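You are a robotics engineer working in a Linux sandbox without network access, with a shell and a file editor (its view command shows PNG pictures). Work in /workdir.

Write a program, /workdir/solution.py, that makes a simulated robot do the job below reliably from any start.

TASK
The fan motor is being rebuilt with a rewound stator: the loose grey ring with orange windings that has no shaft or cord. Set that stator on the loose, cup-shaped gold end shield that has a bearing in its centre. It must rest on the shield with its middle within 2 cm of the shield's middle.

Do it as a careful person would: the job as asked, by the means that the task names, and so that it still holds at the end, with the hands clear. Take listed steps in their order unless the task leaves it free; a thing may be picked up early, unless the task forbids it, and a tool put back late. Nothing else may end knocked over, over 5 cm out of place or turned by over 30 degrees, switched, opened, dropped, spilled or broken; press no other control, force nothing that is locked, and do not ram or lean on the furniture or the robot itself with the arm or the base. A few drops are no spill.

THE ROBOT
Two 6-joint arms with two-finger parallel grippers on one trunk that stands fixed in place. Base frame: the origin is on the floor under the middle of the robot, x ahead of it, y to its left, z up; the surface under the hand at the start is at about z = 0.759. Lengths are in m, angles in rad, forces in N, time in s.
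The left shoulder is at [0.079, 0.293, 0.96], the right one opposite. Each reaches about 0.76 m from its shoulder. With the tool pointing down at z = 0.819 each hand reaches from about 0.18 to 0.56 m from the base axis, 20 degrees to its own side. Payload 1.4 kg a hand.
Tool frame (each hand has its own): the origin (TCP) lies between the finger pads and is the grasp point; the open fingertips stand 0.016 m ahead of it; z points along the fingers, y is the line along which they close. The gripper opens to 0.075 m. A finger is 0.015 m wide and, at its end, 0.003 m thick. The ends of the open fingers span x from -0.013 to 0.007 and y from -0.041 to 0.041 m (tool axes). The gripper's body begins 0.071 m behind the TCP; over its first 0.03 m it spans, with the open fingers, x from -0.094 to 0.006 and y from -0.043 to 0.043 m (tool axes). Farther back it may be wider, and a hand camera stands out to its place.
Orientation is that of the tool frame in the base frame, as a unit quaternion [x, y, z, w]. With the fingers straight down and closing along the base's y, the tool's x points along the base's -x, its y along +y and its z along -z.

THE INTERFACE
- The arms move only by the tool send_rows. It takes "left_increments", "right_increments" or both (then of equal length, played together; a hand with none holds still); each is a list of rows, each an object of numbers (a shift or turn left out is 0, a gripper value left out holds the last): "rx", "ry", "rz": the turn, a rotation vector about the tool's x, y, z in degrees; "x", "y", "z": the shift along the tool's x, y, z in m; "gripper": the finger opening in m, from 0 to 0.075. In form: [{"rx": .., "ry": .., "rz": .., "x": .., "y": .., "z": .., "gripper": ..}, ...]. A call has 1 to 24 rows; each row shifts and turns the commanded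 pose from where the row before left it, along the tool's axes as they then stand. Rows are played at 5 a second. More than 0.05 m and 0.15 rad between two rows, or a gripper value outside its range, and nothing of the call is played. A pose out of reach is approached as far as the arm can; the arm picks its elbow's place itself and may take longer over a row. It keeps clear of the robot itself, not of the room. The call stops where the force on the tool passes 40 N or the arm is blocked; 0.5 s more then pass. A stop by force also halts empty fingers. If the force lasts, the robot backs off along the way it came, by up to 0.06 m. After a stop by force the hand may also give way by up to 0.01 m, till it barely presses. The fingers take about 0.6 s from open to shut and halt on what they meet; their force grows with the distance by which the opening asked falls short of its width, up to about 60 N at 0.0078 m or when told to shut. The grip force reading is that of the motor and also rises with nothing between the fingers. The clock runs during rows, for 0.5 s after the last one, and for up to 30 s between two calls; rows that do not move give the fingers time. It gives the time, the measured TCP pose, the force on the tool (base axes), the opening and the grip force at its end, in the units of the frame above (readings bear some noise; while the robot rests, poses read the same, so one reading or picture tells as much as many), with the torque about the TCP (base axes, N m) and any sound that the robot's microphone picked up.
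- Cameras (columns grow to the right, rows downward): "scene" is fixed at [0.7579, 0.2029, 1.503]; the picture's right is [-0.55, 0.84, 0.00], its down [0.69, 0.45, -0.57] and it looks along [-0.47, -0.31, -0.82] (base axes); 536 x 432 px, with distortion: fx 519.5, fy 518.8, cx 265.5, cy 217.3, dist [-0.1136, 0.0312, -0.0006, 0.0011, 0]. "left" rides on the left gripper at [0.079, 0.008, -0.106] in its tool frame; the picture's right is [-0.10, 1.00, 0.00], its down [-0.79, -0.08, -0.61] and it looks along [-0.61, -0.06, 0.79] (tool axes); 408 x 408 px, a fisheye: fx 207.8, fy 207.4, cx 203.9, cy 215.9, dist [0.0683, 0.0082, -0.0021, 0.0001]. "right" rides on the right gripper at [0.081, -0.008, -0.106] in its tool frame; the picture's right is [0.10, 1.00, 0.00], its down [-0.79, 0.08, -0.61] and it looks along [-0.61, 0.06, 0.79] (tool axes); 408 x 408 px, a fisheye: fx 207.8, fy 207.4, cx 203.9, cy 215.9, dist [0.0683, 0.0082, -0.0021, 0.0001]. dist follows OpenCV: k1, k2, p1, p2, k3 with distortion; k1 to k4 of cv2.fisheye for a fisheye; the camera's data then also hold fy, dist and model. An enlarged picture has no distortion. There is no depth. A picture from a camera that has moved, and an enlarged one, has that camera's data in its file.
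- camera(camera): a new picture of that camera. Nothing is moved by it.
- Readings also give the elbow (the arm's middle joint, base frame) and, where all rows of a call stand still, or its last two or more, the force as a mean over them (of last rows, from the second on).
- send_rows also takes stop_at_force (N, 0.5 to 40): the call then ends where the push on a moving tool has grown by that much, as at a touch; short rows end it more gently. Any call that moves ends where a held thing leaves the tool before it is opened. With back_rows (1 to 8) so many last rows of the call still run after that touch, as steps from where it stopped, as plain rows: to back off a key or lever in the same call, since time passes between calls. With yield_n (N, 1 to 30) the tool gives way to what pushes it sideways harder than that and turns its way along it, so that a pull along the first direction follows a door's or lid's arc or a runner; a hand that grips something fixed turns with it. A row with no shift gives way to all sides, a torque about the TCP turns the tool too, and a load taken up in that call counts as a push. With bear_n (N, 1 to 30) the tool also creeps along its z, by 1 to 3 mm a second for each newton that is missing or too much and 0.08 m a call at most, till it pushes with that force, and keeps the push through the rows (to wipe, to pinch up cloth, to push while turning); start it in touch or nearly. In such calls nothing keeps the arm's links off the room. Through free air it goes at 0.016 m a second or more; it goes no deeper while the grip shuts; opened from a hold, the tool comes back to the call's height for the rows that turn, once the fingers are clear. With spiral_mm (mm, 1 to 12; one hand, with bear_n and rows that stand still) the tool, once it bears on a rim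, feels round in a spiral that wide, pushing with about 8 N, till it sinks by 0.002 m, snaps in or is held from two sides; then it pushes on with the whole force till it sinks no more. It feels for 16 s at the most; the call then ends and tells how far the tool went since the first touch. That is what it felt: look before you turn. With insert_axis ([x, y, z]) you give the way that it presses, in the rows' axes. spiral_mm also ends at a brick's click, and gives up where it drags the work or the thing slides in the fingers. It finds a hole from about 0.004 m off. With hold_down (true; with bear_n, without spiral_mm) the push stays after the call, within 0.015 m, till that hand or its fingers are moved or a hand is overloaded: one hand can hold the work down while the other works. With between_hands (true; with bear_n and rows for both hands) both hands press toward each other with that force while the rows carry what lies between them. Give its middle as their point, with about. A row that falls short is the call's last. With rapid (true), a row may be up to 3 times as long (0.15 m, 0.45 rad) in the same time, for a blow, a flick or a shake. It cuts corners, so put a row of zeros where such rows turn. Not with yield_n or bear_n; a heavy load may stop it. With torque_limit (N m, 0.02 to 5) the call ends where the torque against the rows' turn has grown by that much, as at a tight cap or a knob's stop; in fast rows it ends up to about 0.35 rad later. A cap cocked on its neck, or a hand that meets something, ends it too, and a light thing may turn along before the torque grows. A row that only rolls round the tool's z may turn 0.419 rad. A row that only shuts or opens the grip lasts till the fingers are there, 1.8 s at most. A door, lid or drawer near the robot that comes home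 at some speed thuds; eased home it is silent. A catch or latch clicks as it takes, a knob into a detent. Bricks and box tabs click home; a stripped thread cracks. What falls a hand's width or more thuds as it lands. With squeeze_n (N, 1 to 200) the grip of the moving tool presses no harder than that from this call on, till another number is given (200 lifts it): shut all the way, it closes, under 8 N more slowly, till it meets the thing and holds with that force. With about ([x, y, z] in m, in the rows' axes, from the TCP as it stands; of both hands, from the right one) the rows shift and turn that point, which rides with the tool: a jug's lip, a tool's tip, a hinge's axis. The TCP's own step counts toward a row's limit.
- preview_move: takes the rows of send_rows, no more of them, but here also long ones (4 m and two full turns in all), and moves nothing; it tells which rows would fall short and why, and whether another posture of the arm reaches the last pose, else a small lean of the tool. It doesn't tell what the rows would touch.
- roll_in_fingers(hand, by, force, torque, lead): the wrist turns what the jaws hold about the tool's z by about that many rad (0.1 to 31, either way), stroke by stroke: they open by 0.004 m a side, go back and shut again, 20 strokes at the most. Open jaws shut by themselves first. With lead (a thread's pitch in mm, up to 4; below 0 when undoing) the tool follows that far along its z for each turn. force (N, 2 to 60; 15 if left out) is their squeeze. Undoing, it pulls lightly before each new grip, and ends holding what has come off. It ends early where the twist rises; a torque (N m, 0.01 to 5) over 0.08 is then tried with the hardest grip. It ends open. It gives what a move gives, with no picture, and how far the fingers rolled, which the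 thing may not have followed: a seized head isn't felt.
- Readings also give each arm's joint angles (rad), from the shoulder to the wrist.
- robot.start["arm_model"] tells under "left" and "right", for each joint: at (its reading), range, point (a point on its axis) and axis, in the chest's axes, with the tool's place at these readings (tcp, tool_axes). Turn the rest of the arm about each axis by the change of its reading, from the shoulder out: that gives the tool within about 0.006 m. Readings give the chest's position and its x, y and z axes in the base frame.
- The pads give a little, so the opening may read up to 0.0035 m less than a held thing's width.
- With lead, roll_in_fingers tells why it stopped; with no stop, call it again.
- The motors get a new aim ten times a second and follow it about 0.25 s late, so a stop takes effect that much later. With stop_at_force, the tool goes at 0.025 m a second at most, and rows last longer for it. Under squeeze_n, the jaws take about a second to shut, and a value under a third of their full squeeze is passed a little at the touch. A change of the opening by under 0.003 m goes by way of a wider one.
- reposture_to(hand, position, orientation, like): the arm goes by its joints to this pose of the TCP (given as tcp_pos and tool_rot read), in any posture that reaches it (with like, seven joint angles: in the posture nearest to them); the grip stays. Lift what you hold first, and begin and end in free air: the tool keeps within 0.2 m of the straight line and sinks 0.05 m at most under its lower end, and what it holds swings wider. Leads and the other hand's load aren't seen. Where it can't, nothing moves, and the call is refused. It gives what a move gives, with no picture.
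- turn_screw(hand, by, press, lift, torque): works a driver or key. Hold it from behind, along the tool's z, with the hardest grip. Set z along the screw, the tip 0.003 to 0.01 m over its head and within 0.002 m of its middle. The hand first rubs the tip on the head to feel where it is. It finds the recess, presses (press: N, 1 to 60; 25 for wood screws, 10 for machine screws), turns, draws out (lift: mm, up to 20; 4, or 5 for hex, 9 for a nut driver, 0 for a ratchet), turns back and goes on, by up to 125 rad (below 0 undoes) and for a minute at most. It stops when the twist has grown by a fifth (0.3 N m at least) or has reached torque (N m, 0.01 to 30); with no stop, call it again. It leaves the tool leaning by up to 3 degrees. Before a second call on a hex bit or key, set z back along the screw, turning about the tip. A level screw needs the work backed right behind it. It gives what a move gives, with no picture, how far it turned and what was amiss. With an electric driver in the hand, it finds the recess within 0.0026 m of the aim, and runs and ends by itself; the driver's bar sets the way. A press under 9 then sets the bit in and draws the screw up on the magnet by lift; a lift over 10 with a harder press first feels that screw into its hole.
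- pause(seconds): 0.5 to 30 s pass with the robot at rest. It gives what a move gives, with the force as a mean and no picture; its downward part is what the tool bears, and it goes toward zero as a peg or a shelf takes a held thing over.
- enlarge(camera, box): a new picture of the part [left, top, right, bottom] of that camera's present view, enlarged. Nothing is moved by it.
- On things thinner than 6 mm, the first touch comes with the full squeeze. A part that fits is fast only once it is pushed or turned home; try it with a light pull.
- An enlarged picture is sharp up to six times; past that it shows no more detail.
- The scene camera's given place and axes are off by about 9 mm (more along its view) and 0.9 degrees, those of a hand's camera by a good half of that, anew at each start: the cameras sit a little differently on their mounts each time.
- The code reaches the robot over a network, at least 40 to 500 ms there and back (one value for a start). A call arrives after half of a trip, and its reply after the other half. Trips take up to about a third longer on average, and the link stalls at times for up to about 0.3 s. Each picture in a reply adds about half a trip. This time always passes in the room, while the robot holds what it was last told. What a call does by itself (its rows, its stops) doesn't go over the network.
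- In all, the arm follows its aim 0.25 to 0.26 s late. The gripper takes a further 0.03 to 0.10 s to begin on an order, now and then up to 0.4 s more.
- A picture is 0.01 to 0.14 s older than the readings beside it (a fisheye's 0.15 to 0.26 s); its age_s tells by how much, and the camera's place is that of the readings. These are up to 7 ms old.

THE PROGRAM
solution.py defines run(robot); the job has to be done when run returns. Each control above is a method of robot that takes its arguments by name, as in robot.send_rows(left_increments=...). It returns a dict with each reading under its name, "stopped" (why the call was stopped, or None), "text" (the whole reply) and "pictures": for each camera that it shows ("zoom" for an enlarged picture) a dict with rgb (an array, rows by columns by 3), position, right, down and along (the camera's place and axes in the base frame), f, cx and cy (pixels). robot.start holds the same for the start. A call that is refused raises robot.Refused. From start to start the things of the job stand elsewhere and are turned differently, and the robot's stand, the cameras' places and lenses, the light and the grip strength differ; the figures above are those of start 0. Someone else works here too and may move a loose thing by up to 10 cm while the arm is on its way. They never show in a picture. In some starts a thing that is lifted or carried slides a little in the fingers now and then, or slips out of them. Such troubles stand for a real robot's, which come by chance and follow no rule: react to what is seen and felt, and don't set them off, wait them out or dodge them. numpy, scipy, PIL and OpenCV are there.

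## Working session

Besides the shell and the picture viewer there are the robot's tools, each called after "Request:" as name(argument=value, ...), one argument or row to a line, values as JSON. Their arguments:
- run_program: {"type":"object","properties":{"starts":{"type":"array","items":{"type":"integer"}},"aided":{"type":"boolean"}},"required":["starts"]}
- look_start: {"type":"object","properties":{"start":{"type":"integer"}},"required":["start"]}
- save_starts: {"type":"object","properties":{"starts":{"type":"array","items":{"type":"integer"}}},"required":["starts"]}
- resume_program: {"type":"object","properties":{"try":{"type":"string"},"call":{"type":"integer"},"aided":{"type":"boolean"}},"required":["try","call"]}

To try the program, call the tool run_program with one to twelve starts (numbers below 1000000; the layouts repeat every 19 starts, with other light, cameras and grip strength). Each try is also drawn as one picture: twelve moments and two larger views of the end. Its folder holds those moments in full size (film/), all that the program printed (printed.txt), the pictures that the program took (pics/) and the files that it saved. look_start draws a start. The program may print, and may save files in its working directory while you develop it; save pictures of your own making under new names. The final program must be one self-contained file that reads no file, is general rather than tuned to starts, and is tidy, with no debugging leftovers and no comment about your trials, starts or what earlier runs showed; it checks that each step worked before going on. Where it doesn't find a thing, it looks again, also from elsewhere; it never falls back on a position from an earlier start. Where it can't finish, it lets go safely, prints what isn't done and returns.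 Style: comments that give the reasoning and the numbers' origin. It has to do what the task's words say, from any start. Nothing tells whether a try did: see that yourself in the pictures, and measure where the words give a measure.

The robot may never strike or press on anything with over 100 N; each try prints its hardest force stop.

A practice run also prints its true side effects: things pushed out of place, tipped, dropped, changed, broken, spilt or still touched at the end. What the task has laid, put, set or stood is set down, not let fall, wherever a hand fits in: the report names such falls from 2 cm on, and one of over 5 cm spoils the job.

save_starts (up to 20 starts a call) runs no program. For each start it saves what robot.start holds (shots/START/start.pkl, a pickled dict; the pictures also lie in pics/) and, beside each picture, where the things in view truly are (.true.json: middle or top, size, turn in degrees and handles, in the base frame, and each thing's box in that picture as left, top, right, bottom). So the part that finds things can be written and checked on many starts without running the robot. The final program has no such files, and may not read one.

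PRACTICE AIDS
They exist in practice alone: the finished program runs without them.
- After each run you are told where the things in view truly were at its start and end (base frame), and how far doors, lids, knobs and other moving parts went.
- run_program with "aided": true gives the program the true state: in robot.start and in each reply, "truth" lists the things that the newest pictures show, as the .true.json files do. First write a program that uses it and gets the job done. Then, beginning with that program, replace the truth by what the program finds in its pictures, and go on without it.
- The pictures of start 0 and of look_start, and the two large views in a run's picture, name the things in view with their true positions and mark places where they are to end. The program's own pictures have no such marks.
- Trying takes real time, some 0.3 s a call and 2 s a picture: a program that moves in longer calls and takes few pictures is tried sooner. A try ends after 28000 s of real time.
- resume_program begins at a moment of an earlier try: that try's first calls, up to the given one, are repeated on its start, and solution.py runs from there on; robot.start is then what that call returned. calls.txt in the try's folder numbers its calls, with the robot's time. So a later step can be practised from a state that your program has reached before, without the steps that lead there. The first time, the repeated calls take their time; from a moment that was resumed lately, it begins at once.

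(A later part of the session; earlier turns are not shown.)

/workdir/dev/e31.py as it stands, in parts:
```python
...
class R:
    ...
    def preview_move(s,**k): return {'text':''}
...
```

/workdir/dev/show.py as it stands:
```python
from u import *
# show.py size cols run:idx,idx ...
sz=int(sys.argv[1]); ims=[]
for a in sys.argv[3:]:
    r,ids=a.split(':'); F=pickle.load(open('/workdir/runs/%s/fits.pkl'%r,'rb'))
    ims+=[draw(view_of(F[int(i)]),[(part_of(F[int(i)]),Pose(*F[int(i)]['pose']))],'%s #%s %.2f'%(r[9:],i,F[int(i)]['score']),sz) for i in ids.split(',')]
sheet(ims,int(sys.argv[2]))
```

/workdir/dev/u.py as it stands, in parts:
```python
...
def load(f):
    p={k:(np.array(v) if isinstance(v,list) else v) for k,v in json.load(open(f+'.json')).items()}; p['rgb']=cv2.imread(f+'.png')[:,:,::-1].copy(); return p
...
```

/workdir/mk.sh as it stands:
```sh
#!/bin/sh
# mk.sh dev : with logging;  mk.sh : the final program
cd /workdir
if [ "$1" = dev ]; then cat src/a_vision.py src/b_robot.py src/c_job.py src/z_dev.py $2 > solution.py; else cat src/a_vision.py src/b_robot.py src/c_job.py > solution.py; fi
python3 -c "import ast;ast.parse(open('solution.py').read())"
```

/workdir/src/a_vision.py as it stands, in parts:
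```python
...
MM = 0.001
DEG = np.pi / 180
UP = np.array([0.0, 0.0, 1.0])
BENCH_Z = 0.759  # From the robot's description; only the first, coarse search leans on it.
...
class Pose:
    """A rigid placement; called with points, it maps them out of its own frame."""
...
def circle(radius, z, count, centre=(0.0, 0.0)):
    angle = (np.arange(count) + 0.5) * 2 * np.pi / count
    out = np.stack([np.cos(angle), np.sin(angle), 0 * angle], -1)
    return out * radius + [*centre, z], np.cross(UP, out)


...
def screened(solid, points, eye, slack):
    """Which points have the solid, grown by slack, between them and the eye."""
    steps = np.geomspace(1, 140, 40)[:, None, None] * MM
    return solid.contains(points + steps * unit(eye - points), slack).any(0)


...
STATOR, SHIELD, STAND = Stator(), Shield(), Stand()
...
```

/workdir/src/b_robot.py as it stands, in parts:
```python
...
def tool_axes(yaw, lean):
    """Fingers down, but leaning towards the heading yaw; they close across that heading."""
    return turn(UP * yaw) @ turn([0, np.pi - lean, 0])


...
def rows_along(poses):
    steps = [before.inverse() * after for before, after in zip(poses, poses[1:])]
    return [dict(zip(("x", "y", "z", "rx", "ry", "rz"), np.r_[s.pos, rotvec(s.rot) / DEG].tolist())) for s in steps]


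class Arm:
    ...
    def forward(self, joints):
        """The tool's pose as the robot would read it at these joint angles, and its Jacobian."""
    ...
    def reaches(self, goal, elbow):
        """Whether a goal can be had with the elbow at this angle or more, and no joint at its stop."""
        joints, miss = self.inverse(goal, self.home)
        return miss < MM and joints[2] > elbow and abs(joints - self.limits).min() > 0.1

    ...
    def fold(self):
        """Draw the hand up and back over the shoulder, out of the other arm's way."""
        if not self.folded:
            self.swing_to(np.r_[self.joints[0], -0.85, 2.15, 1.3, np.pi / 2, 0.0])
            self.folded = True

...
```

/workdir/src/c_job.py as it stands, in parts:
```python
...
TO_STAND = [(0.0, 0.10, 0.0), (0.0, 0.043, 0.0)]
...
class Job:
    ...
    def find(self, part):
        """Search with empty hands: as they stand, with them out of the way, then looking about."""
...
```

Request:
run_program(
  starts=[1147,1166,1185,1149,1142,1156],
  aided=true,
)

```text
start 1147: the program ran to its end; ended at 147 s after 154 calls; force stops 0; side effects: none; picture: runs/034_start1147/film.png
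truly, at the start (base frame, m): rewound stator middle [0.215, -0.377, 0.782], turned 171.0 degrees; front end shield middle [0.259, -0.176, 0.771], turned -155.0 degrees; steel-bushed yoke clamp middle [0.632, -0.504, 0.763], turned -40.0 degrees; cross-head screwdriver middle [0.705, -0.422, 0.771], turned 43.0 degrees; meter switch middle [0.516, -0.76, 0.782], turned to 0.0 degrees (shut 0.0, open 90.0)
truly, at the end (base frame, m): rewound stator middle [0.262, -0.178, 0.79], turned -125.0 degrees; front end shield middle [0.263, -0.178, 0.771], turned -170.0 degrees; plain yoke clamp middle [0.568, -0.271, 0.763], turned 22.0 degrees
truly, parts that move: meter switch turns from 0 (shut) to 90 (open) degrees: 0 at the start, 0 to 0 on the way, 0 at the end
choose_posture right lean -10 yaw -30
choose_posture right lean 0 yaw -39
enter True
TEST shoved T [ 303. -177.  791.] 0 [ 302. -177.]
enter True
enter True
Done: the stator rests in the end shield, 1 mm off its middle.

start 1166: the program ran to its end; ended at 108 s after 240 calls; force stops 0; side effects: none; picture: runs/034_start1166/film.png
truly, at the start (base frame, m): rewound stator middle [0.215, -0.377, 0.782], turned 171.0 degrees; front end shield middle [0.259, -0.176, 0.771], turned -155.0 degrees; plain yoke clamp middle [0.568, -0.271, 0.763], turned 22.0 degrees; cross-head screwdriver middle [0.705, -0.422, 0.771], turned 43.0 degrees
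truly, at the end (base frame, m): rewound stator middle [0.215, -0.377, 0.782], turned 171.0 degrees; front end shield middle [0.259, -0.176, 0.771], turned -155.0 degrees; plain yoke clamp middle [0.568, -0.271, 0.763], turned 22.0 degrees; cross-head screwdriver middle [0.705, -0.422, 0.771], turned 43.0 degrees
Setback: the stator is out of reach.
Setback: the stator is out of reach.
Setback: the stator is out of reach.
Setback: the stator is out of reach.
Setback: the stator is out of reach.
Setback: the stator is out of reach.
Setback: the stator is out of reach.
Setback: the stator is out of reach.
Setback: the stator is out of reach.
Setback: the stator is out of reach.
Setback: the stator is out of reach.
Setback: the stator is out of reach.
Not done: the stator is not seated on the end shield, as the stator is out of reach.

start 1185: the program ran to its end; ended at 139 s after 129 calls; force stops 0; side effects: none; picture: runs/034_start1185/film.png
truly, at the start (base frame, m): rewound stator middle [0.215, -0.377, 0.782], turned 171.0 degrees; front end shield middle [0.259, -0.176, 0.771], turned -155.0 degrees; plain yoke clamp middle [0.568, -0.271, 0.763], turned 22.0 degrees; motor screw middle [0.569, -0.253, 0.763], turned 93.0 degrees; worn bearing middle [0.627, -0.058, 0.763], turned -90.0 degrees; cross-head screwdriver middle [0.705, -0.422, 0.771], turned 43.0 degrees
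truly, at the end (base frame, m): rewound stator middle [0.26, -0.175, 0.79], turned -112.0 degrees; front end shield middle [0.26, -0.174, 0.771], turned -157.0 degrees; motor screw middle [0.569, -0.253, 0.763], turned 93.0 degrees; plain yoke clamp middle [0.568, -0.271, 0.763], turned 22.0 degrees; worn bearing middle [0.627, -0.058, 0.763], turned -90.0 degrees
truly, parts that move: left front guard clip turns from 0 (shut) to 90 (open) degrees: 90 at the start, 90 to 90 on the way, 90 at the end; right front guard clip turns from 0 (shut) to 90 (open) degrees: 90 at the start, 90 to 90 on the way, 90 at the end
choose_posture right lean 20 yaw -67
choose_posture right lean 0 yaw -40
enter True
TEST shoved T [ 273. -134.  792.] 1 [ 272. -136.]
enter True
enter True
Done: the stator rests in the end shield, 2 mm off its middle.

start 1149: the program ran to its end; ended at 2341 s after 608 calls; force stops 0; side effects: none; picture: runs/034_start1149/film.png
truly, at the start (base frame, m): rewound stator middle [0.231, -0.455, 0.782], turned 165.0 degrees; front end shield middle [0.363, -0.173, 0.771], turned -5.0 degrees; worn bearing middle [0.627, -0.058, 0.763], turned -90.0 degrees; plain yoke clamp middle [0.568, -0.271, 0.763], turned 22.0 degrees; motor screw middle [0.569, -0.253, 0.763], turned 93.0 degrees; steel-bushed yoke clamp middle [0.632, -0.504, 0.763], turned -40.0 degrees
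truly, at the end (base frame, m): rewound stator middle [0.3, -0.233, 0.796], turned 44.0 degrees; front end shield middle [0.363, -0.172, 0.771], turned -3.0 degrees
truly, parts that move: meter switch turns from 0 (shut) to 90 (open) degrees: 0 at the start, 0 to 0 on the way, 0 at the end; left front guard clip turns from 0 (shut) to 90 (open) degrees: 90 at the start, 90 to 90 on the way, 90 at the end; right front guard clip turns from 0 (shut) to 90 (open) degrees: 90 at the start, 90 to 90 on the way, 90 at the end; rotor shaft turns from 0 (shut) to 360 (open) degrees: 0 at the start, 0 to 0 on the way, 0 at the end
choose_posture right lean 20 yaw -38
choose_posture right lean 20 yaw -60
Setback: the stator has slid in the fingers.
choose_posture right lean 40 yaw 25
Setback: the stator is nowhere to be seen.
Setback: the stator is nowhere to be seen.
Setback: the stator is nowhere to be seen.
Setback: the stator is nowhere to be seen.
Setback: the stator is nowhere to be seen.
Setback: the stator is nowhere to be seen.
Setback: the stator is nowhere to be seen.
Setback: the stator is nowhere to be seen.
Setback: the stator is out of reach.
choose_posture right lean 44 yaw 25
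Setback: the stator is nowhere to be seen.
Setback: the stator is nowhere to be seen.
Not done: the stator is not seated on the end shield, as the stator is nowhere to be seen.

start 1142: the program ran to its end; ended at 206 s after 176 calls; force stops 0; side effects: none; picture: runs/034_start1142/film.png
truly, at the start (base frame, m): rewound stator middle [0.625, -0.107, 0.782], turned 2.0 degrees; front end shield middle [0.359, 0.123, 0.771], turned -68.0 degrees; left front guard clip middle [0.499, 0.488, 0.838], turned to 90.0 degrees (shut 0.0, open 90.0); worn bearing middle [0.555, 0.402, 0.763], turned -45.0 degrees; plain yoke clamp middle [0.664, 0.21, 0.763], turned 67.0 degrees; motor cover middle [0.585, 0.495, 0.865], turned 42.0 degrees; motor cowl middle [0.633, 0.499, 0.815], turned -50.0 degrees
truly, at the end (base frame, m): rewound stator middle [0.364, 0.123, 0.79], turned 33.0 degrees; front end shield middle [0.366, 0.123, 0.771], turned -72.0 degrees; long self-tapping screw middle [0.615, 0.204, 0.763], turned -109.0 degrees; motor screw middle [0.652, 0.224, 0.763], turned 138.0 degrees; plain yoke clamp middle [0.664, 0.21, 0.763], turned 67.0 degrees; worn bearing middle [0.555, 0.402, 0.763], turned -45.0 degrees; left front guard clip middle [0.499, 0.488, 0.838], turned to 90.0 degrees (shut 0.0, open 90.0); motor cover middle [0.585, 0.495, 0.865], turned 42.0 degrees
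truly, parts that move: left front guard clip turns from 0 (shut) to 90 (open) degrees: 90 at the start, 90 to 90 on the way, 90 at the end; meter switch turns from 0 (shut) to 90 (open) degrees: 0 at the start, 0 to 0 on the way, 0 at the end; right front guard clip turns from 0 (shut) to 90 (open) degrees: 90 at the start, 90 to 90 on the way, 90 at the end; rotor shaft turns from 0 (shut) to 360 (open) degrees: 0 at the start, 0 to 0 on the way, 0 at the end
choose_posture right lean 48 yaw 19
Setback: the stator has slid in the fingers.
choose_posture right lean 40 yaw 44
choose_posture right lean 36 yaw 42
enter True
TEST shoved T [400. 133. 790.] 1 [399. 133.]
enter True
enter True
Done: the stator rests in the end shield, 3 mm off its middle.

start 1156: the program ran to its end; ended at 171 s after 131 calls; force stops 0; side effects: none; picture: runs/034_start1156/film.png
truly, at the start (base frame, m): rewound stator middle [0.483, -0.083, 0.782], turned 155.0 degrees; front end shield middle [0.38, 0.218, 0.771], turned -130.0 degrees; left front guard clip middle [0.499, 0.488, 0.838], turned to 90.0 degrees (shut 0.0, open 90.0); worn bearing middle [0.555, 0.402, 0.763], turned -45.0 degrees; plain yoke clamp middle [0.664, 0.211, 0.763], turned 67.0 degrees; motor cover middle [0.585, 0.495, 0.865], turned 42.0 degrees; motor cowl middle [0.633, 0.5, 0.815], turned -50.0 degrees
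truly, at the end (base frame, m): rewound stator middle [0.385, 0.217, 0.79], turned -176.0 degrees; front end shield middle [0.386, 0.218, 0.771], turned -130.0 degrees; long self-tapping screw middle [0.615, 0.204, 0.763], turned -109.0 degrees; left front guard clip middle [0.499, 0.488, 0.838], turned to 90.0 degrees (shut 0.0, open 90.0); motor screw middle [0.652, 0.224, 0.763], turned 138.0 degrees; plain yoke clamp middle [0.664, 0.211, 0.763], turned 67.0 degrees; motor cover middle [0.585, 0.495, 0.865], turned 42.0 degrees; motor cowl middle [0.633, 0.5, 0.815], turned -50.0 degrees; rear fan guard middle [0.621, 0.565, 0.835], turned -44.0 degrees; fan yoke middle [0.622, 0.562, 0.817], turned -6.0 degrees; fan propeller middle [0.699, 0.553, 0.841], turned 17.0 degrees
truly, parts that move: left front guard clip turns from 0 (shut) to 90 (open) degrees: 90 at the start, 90 to 90 on the way, 90 at the end; rotor shaft turns from 0 (shut) to 360 (open) degrees: 0 at the start, 0 to 0 on the way, 0 at the end
choose_posture left lean 40 yaw -45
choose_posture left lean 40 yaw -43
enter True
TEST shoved T [425. 215. 791.] 1 [423. 215.]
enter True
enter True
Done: the stator rests in the end shield, 1 mm off its middle.
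```

```bash
cd /workdir; head -4 runs/034_start1166/log.txt | cut -c1-150; echo; sed -E 's/cpu [0-9.]+//; s/ +/ /g' runs/034_start1149/log.txt | cut -c1-150 | sed -n 8,30p;  grep -B6 -A3 'Setback' runs/034_start1142/log.txt | sed -E 's/cpu [0-9.]+//; s/ +/ /g' | cut -c1-150; cd dev; python3 - <<'E'
from u import *
F=pickle.load(open('/workdir/runs/034_start1149/fits.pkl','rb'))
print([(i,f['truth']['rewound stator']['tilt']) for i,f in enumerate(F[:18])])
E
python3 show.py 300 4 034_start1149:6,7,8,9,10,11,12,13
```

```text
   #0 locate stator 0.66 at [ 210.8 -371.6  795.1] moved [11.8  0.4 13.1] tilt 1 cpu 0.6 t 3 T [ 215. -377.  782.] 0 [ 259. -176.]
   #1 locate shield 0.67 at [ 259.2 -172.2  798.4] moved [ 15.2 -10.2  15.4] tilt 1 cpu 0.6 t 3 T [ 215. -377.  782.] 0 [ 259. -176.]
Setback: the stator is out of reach.
   #2 locate stator 0.66 at [ 210.5 -371.6  794.9] moved [11.5  0.4 12.9] tilt 1 cpu 0.5 t 8 T [ 215. -377.  782.] 0 [ 259. -176.]

 #3 locate stator 0.67 at [ 231.1 -468.4 788.5] moved [ 2.3 -0.9 1.5] tilt 1 t 24 T [ 231. -455. 782.] 0 [ 363. -173.]
 #4 track stator 0.72 at [ 228.1 -469.7 788.1] moved [-0.7 -0.1 -0.4] tilt 0 t 30 T [ 231. -455. 782.] 0 [ 363. -173.]
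 #5 track stator 0.67 at [ 227.8 -469.5 787.9] moved [-0.3 0.1 -0.1] tilt 0 t 34 T [ 231. -455. 782.] 0 [ 363. -173.]
 #6 track stator 0.69 at [ 227.8 -469.9 787.9] moved [-0.1 -0.4 -0.1] tilt 0 t 38 T [ 231. -455. 782.] 0 [ 363. -173.]
see_held off [-1.2 0.1 0.6] turned 0.2 opening 61.3
 #7 track stator 0.70 at [ 227.1 -470.1 826.6] moved [ 0. -0.1 -0.1] tilt 0 t 44 T [ 229. -456. 820.] 0 [ 363. -173.]
see_held off [-1.3 0.1 0.7] turned 0.3 opening 61.3
heading_for -16
 #8 track stator 0.73 at [ 298.7 -367.9 824.1] moved [-0. 0. 0.1] tilt 0 t 49 T [ 297. -363. 818.] 1 [ 363. -173.]
see_held off [-1.2 0.1 0.6] turned 0.3 opening 61.3
heading_for 9
 #9 track stator 0.73 at [ 336.4 -257. 827.4] moved [-0. -0. 0.] tilt 1 t 54 T [ 335. -259. 822.] 1 [ 363. -173.]
see_held off [-1.2 0.1 0.6] turned 0.3 opening 61.3
heading_for 24
 #10 track stator 0.67 at [ 421.1 -138.7 819.7] moved [ 0.2 -0. -6.1] tilt 0 t 60 T [ 422. -147. 814.] 0 [ 363. -173.]
see_held off [0.7 0. 6.4] turned 0.4 opening 60.8
 #11 locate shield 0.72 at [ 361.5 -164.1 789.5] moved [-24. -11.9 6.5] tilt 1 t 60 T [ 422. -147. 814.] 0 [ 363. -173.]
heading_for 24
 #12 track stator 0.70 at [ 396.9 -146.7 826.1] moved [ 0.1 0. -0. ] tilt 0 t 65 T [ 397. -155. 820.] 0 [ 363. -173.]
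see_held off [ 0.6 -0. 6.5] turned 0.5 opening 60.8
 #13 locate shield 0.67 at [ 361.5 -164.4 790.1] moved [ 0.3 -0.8 0.4] tilt 0 t 65 T [ 397. -155. 820.] 0 [ 363. -173.]
 #14 track stator 0.73 at [ 356.7 -166.7 822.5] moved [-0.9 -0.3 -4.1] tilt 9 t 70 T [ 357. -173. 819.] 9 [ 363. -173.]
Setback: the stator has slid in the fingers.
see_held off [-0.1 0.1 0.3] turned 0.6 opening 61.4
heading_for 29
 #7 track stator 0.67 at [543.1 -28.8 811.8] moved [ 0.4 0.1 -0. ] tilt 0 t 35 T [536. -26. 820.] 1 [359. 123.]
see_held off [-0.2 -0. 0.5] turned 0.7 opening 61.4
heading_for 42
 #8 track stator 0.61 at [433.5 26.2 810.7] moved [-18.3 -29.8 0.7] tilt 18 t 40 T [444. 60. 817.] 1 [359. 123.]
Setback: the stator has slid in the fingers.
set_down [438.5 30.3 751.7]
 #9 locate stator 0.72 at [465.5 76. 793.9] moved [ 8.5 -5. 11.9] tilt 1 t 68 T [452. 68. 782.] 0 [359. 123.]
 #10 locate shield 0.65 at [365.2 110.2 775.1] moved [ 1.2 -3.8 -7.9] tilt 0 t 72 T [452. 68. 782.] 0 [359. 123.]
[(0, 0), (1, 0), (2, 0), (3, 0), (4, 0), (5, 0), (6, 0), (7, 0), (8, 1), (9, 1), (10, 0), (11, 0), (12, 0), (13, 0), (14, 9), (15, 107), (16, 107), (17, 107)]
```

View /workdir/dev/a.png

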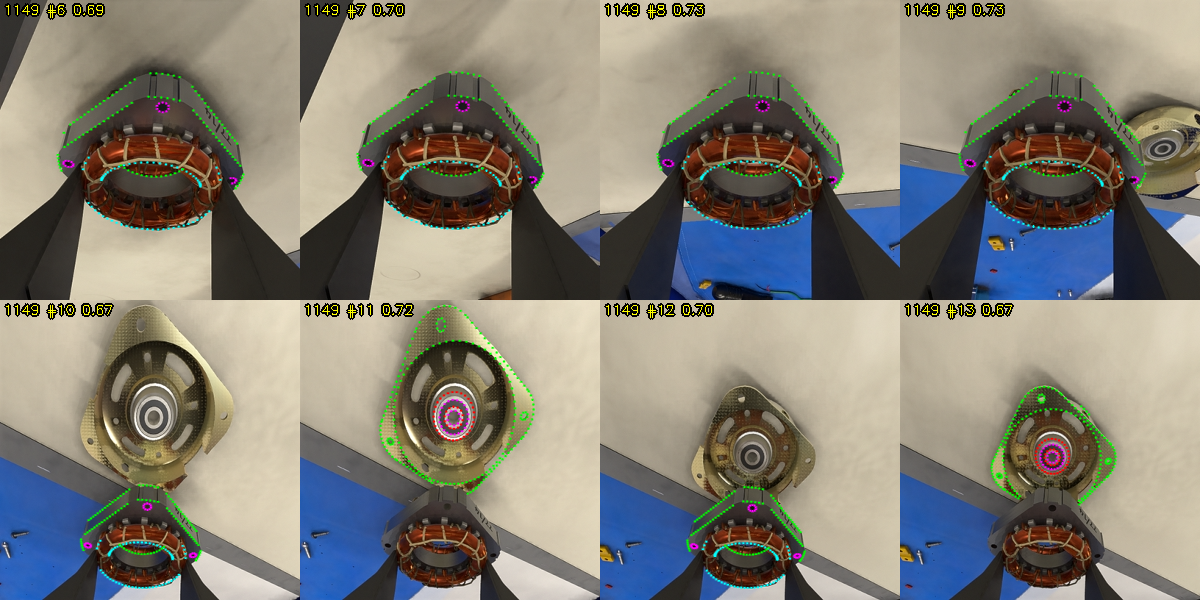

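```bash
cd /workdir; cat > src/x_prev.py <<'E'

def run(robot):
    import re
    job = Job(robot); arm = job.arms[0]; job.arms[1].fold(); out = []
    s = job.find(STATOR); print('believed', s.pos * 1e3, 'limits', arm.limits.round(2).tolist())
    why = set()
    for x, y in ((.2, -.377), (.185, -.377), (.2, -.25)):
        place = np.array([x, y, BENCH_Z]); ring = place + circle(10 * MM, STATOR.REST, 12)[0]
        out.append('x %.3f y %.3f radial %.0f' % (x, y, np.arctan2(*(place - arm.base)[1::-1]) / DEG))
        for lean in (20, 10, 0, -10, -20):
            row = ''
            for yaw in range(-180, 180, 15):
                poses = [Pose(tool_axes(yaw * DEG, lean * DEG), place + h * UP) for _, h, _ in TO_STAND]
                if not all(arm.reaches(p, .6) for p in poses): row += '.'; continue
                t = robot.preview_move(right_increments=rows_along([arm.forward(arm.aim)[0]] + poses))['text']
                hid = any(screened(STAND, ring, p(arm.camera.mount.pos), 0.).any() for p in poses)
                if 'fall short' in t: why.add(re.sub(r'[\d.]+', '#', t)[:230]); row += 'x'
                else: row += 'h' if hid else 'O'
            out.append('%4d %s' % (lean, row))
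    print('\n'.join(out)); print('\n'.join(list(why)[:5]))
E
./mk.sh dev src/x_prev.py; cd dev; python3 show.py 400 2 034_start1142:7,8
```

```text
(no output)
```

Request:
run_program(
  starts=[1166],
  aided=true,
)

```text
start 1166: the program crashed; ended at 3 s after 4 calls; force stops 0; side effects: none; picture: runs/035_start1166/film.png
truly, at the start (base frame, m): rewound stator middle [0.215, -0.377, 0.782], turned 171.0 degrees; front end shield middle [0.259, -0.176, 0.771], turned -155.0 degrees; plain yoke clamp middle [0.568, -0.271, 0.763], turned 22.0 degrees; cross-head screwdriver middle [0.705, -0.422, 0.771], turned 43.0 degrees
truly, at the end (base frame, m): rewound stator middle [0.215, -0.377, 0.782], turned 171.0 degrees; front end shield middle [0.259, -0.176, 0.771], turned -155.0 degrees; plain yoke clamp middle [0.568, -0.271, 0.763], turned 22.0 degrees; cross-head screwdriver middle [0.705, -0.422, 0.771], turned 43.0 degrees
Traceback (most recent call last):
  File "solution.py", line 1315, in run
    s = job.find(STATOR); print('believed', s.pos * 1e3, 'limits', arm.limits.round(2).tolist())
  File "solution.py", line 846, in find
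    pose = self.search(part, self.cameras())
  File "solution.py", line 836, in search
    score, pose = locate(view, part, Pose(np.eye(3), point), 30 * MM)
                  ~~~~~~^^^^^^^^^^^^^^^^^^^^^^^^^^^^^^^^^^^^^^^^^^^^^
  File "solution.py", line 1261, in g
    print('   #%d %s %s %.2f at %s moved %s tilt %.0f cpu %.1f t %.0f %s' % (len(_FITS) - 1, tag, part.name[-6:], s, p.pos * 1e3, (p.pos - guess.pos) * 1e3, angle_between(p.axis, UP) / DEG, time.process_time() - t, _T['clock'], _tr()))
                                                                                                                                                                                                                       ~~^^^^^^^^^
KeyError: 'clock'
```

View /workdir/dev/a.png

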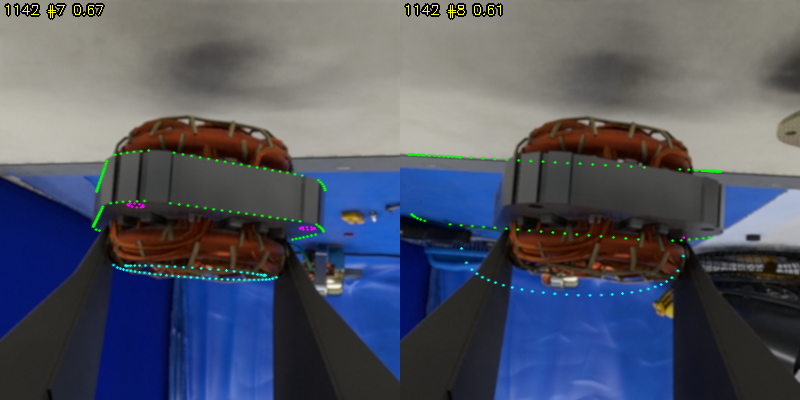

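```bash
cd /workdir; ls; ls src runs | head -80; wc -l src/*; cat mk.sh
```

```text
dev
mk.sh
pics
runs
shots
solution.py
solution_keep.py
src
src_v1
src_v2
src_v3
src_v4
start0
runs:
002_start0
002_start14
002_start9
003_start1
003_start12
004_start1
004_start12
005_start16
005_start2
005_start7
006_start5
008_start1
008_start12
009_start1
009_start12
010_start1
010_start12
011_start1
011_start16
012_start19
012_start20
012_start26
012_start35
013_start26
014_start26
015_start26
016_start19
016_start20
016_start26
016_start40
016_start41
016_start42
016_start43
016_start44
016_start46
016_start47
016_start48
016_start50
017_start100
017_start101
017_start102
017_start103
017_start104
017_start107
017_start108
017_start96
017_start97
017_start99
018_start101
018_start108
018_start20
018_start97
018_start99
019_start101
019_start108
019_start20
019_start97
019_start99
020_start114
020_start115
020_start116
020_start117
020_start118
020_start119
020_start120
020_start121
020_start122
020_start123
021_start124
021_start125
021_start126
021_start127
021_start128
021_start129
021_start130
021_start131
021_start132
022_start127
023_start133
  544 src/a_vision.py
  218 src/b_robot.py
  468 src/c_job.py
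   20 src/x_drop.py
   17 src/x_exp.py
   15 src/x_moved.py
   20 src/x_prev.py
   18 src/x_shove.py
   80 src/z_dev.py
 1400 total
#!/bin/sh
# mk.sh dev : with logging;  mk.sh : the final program
cd /workdir
if [ "$1" = dev ]; then cat src/a_vision.py src/b_robot.py src/c_job.py src/z_dev.py $2 > solution.py; else cat src/a_vision.py src/b_robot.py src/c_job.py > solution.py; fi
python3 -c "import ast;ast.parse(open('solution.py').read())"
```

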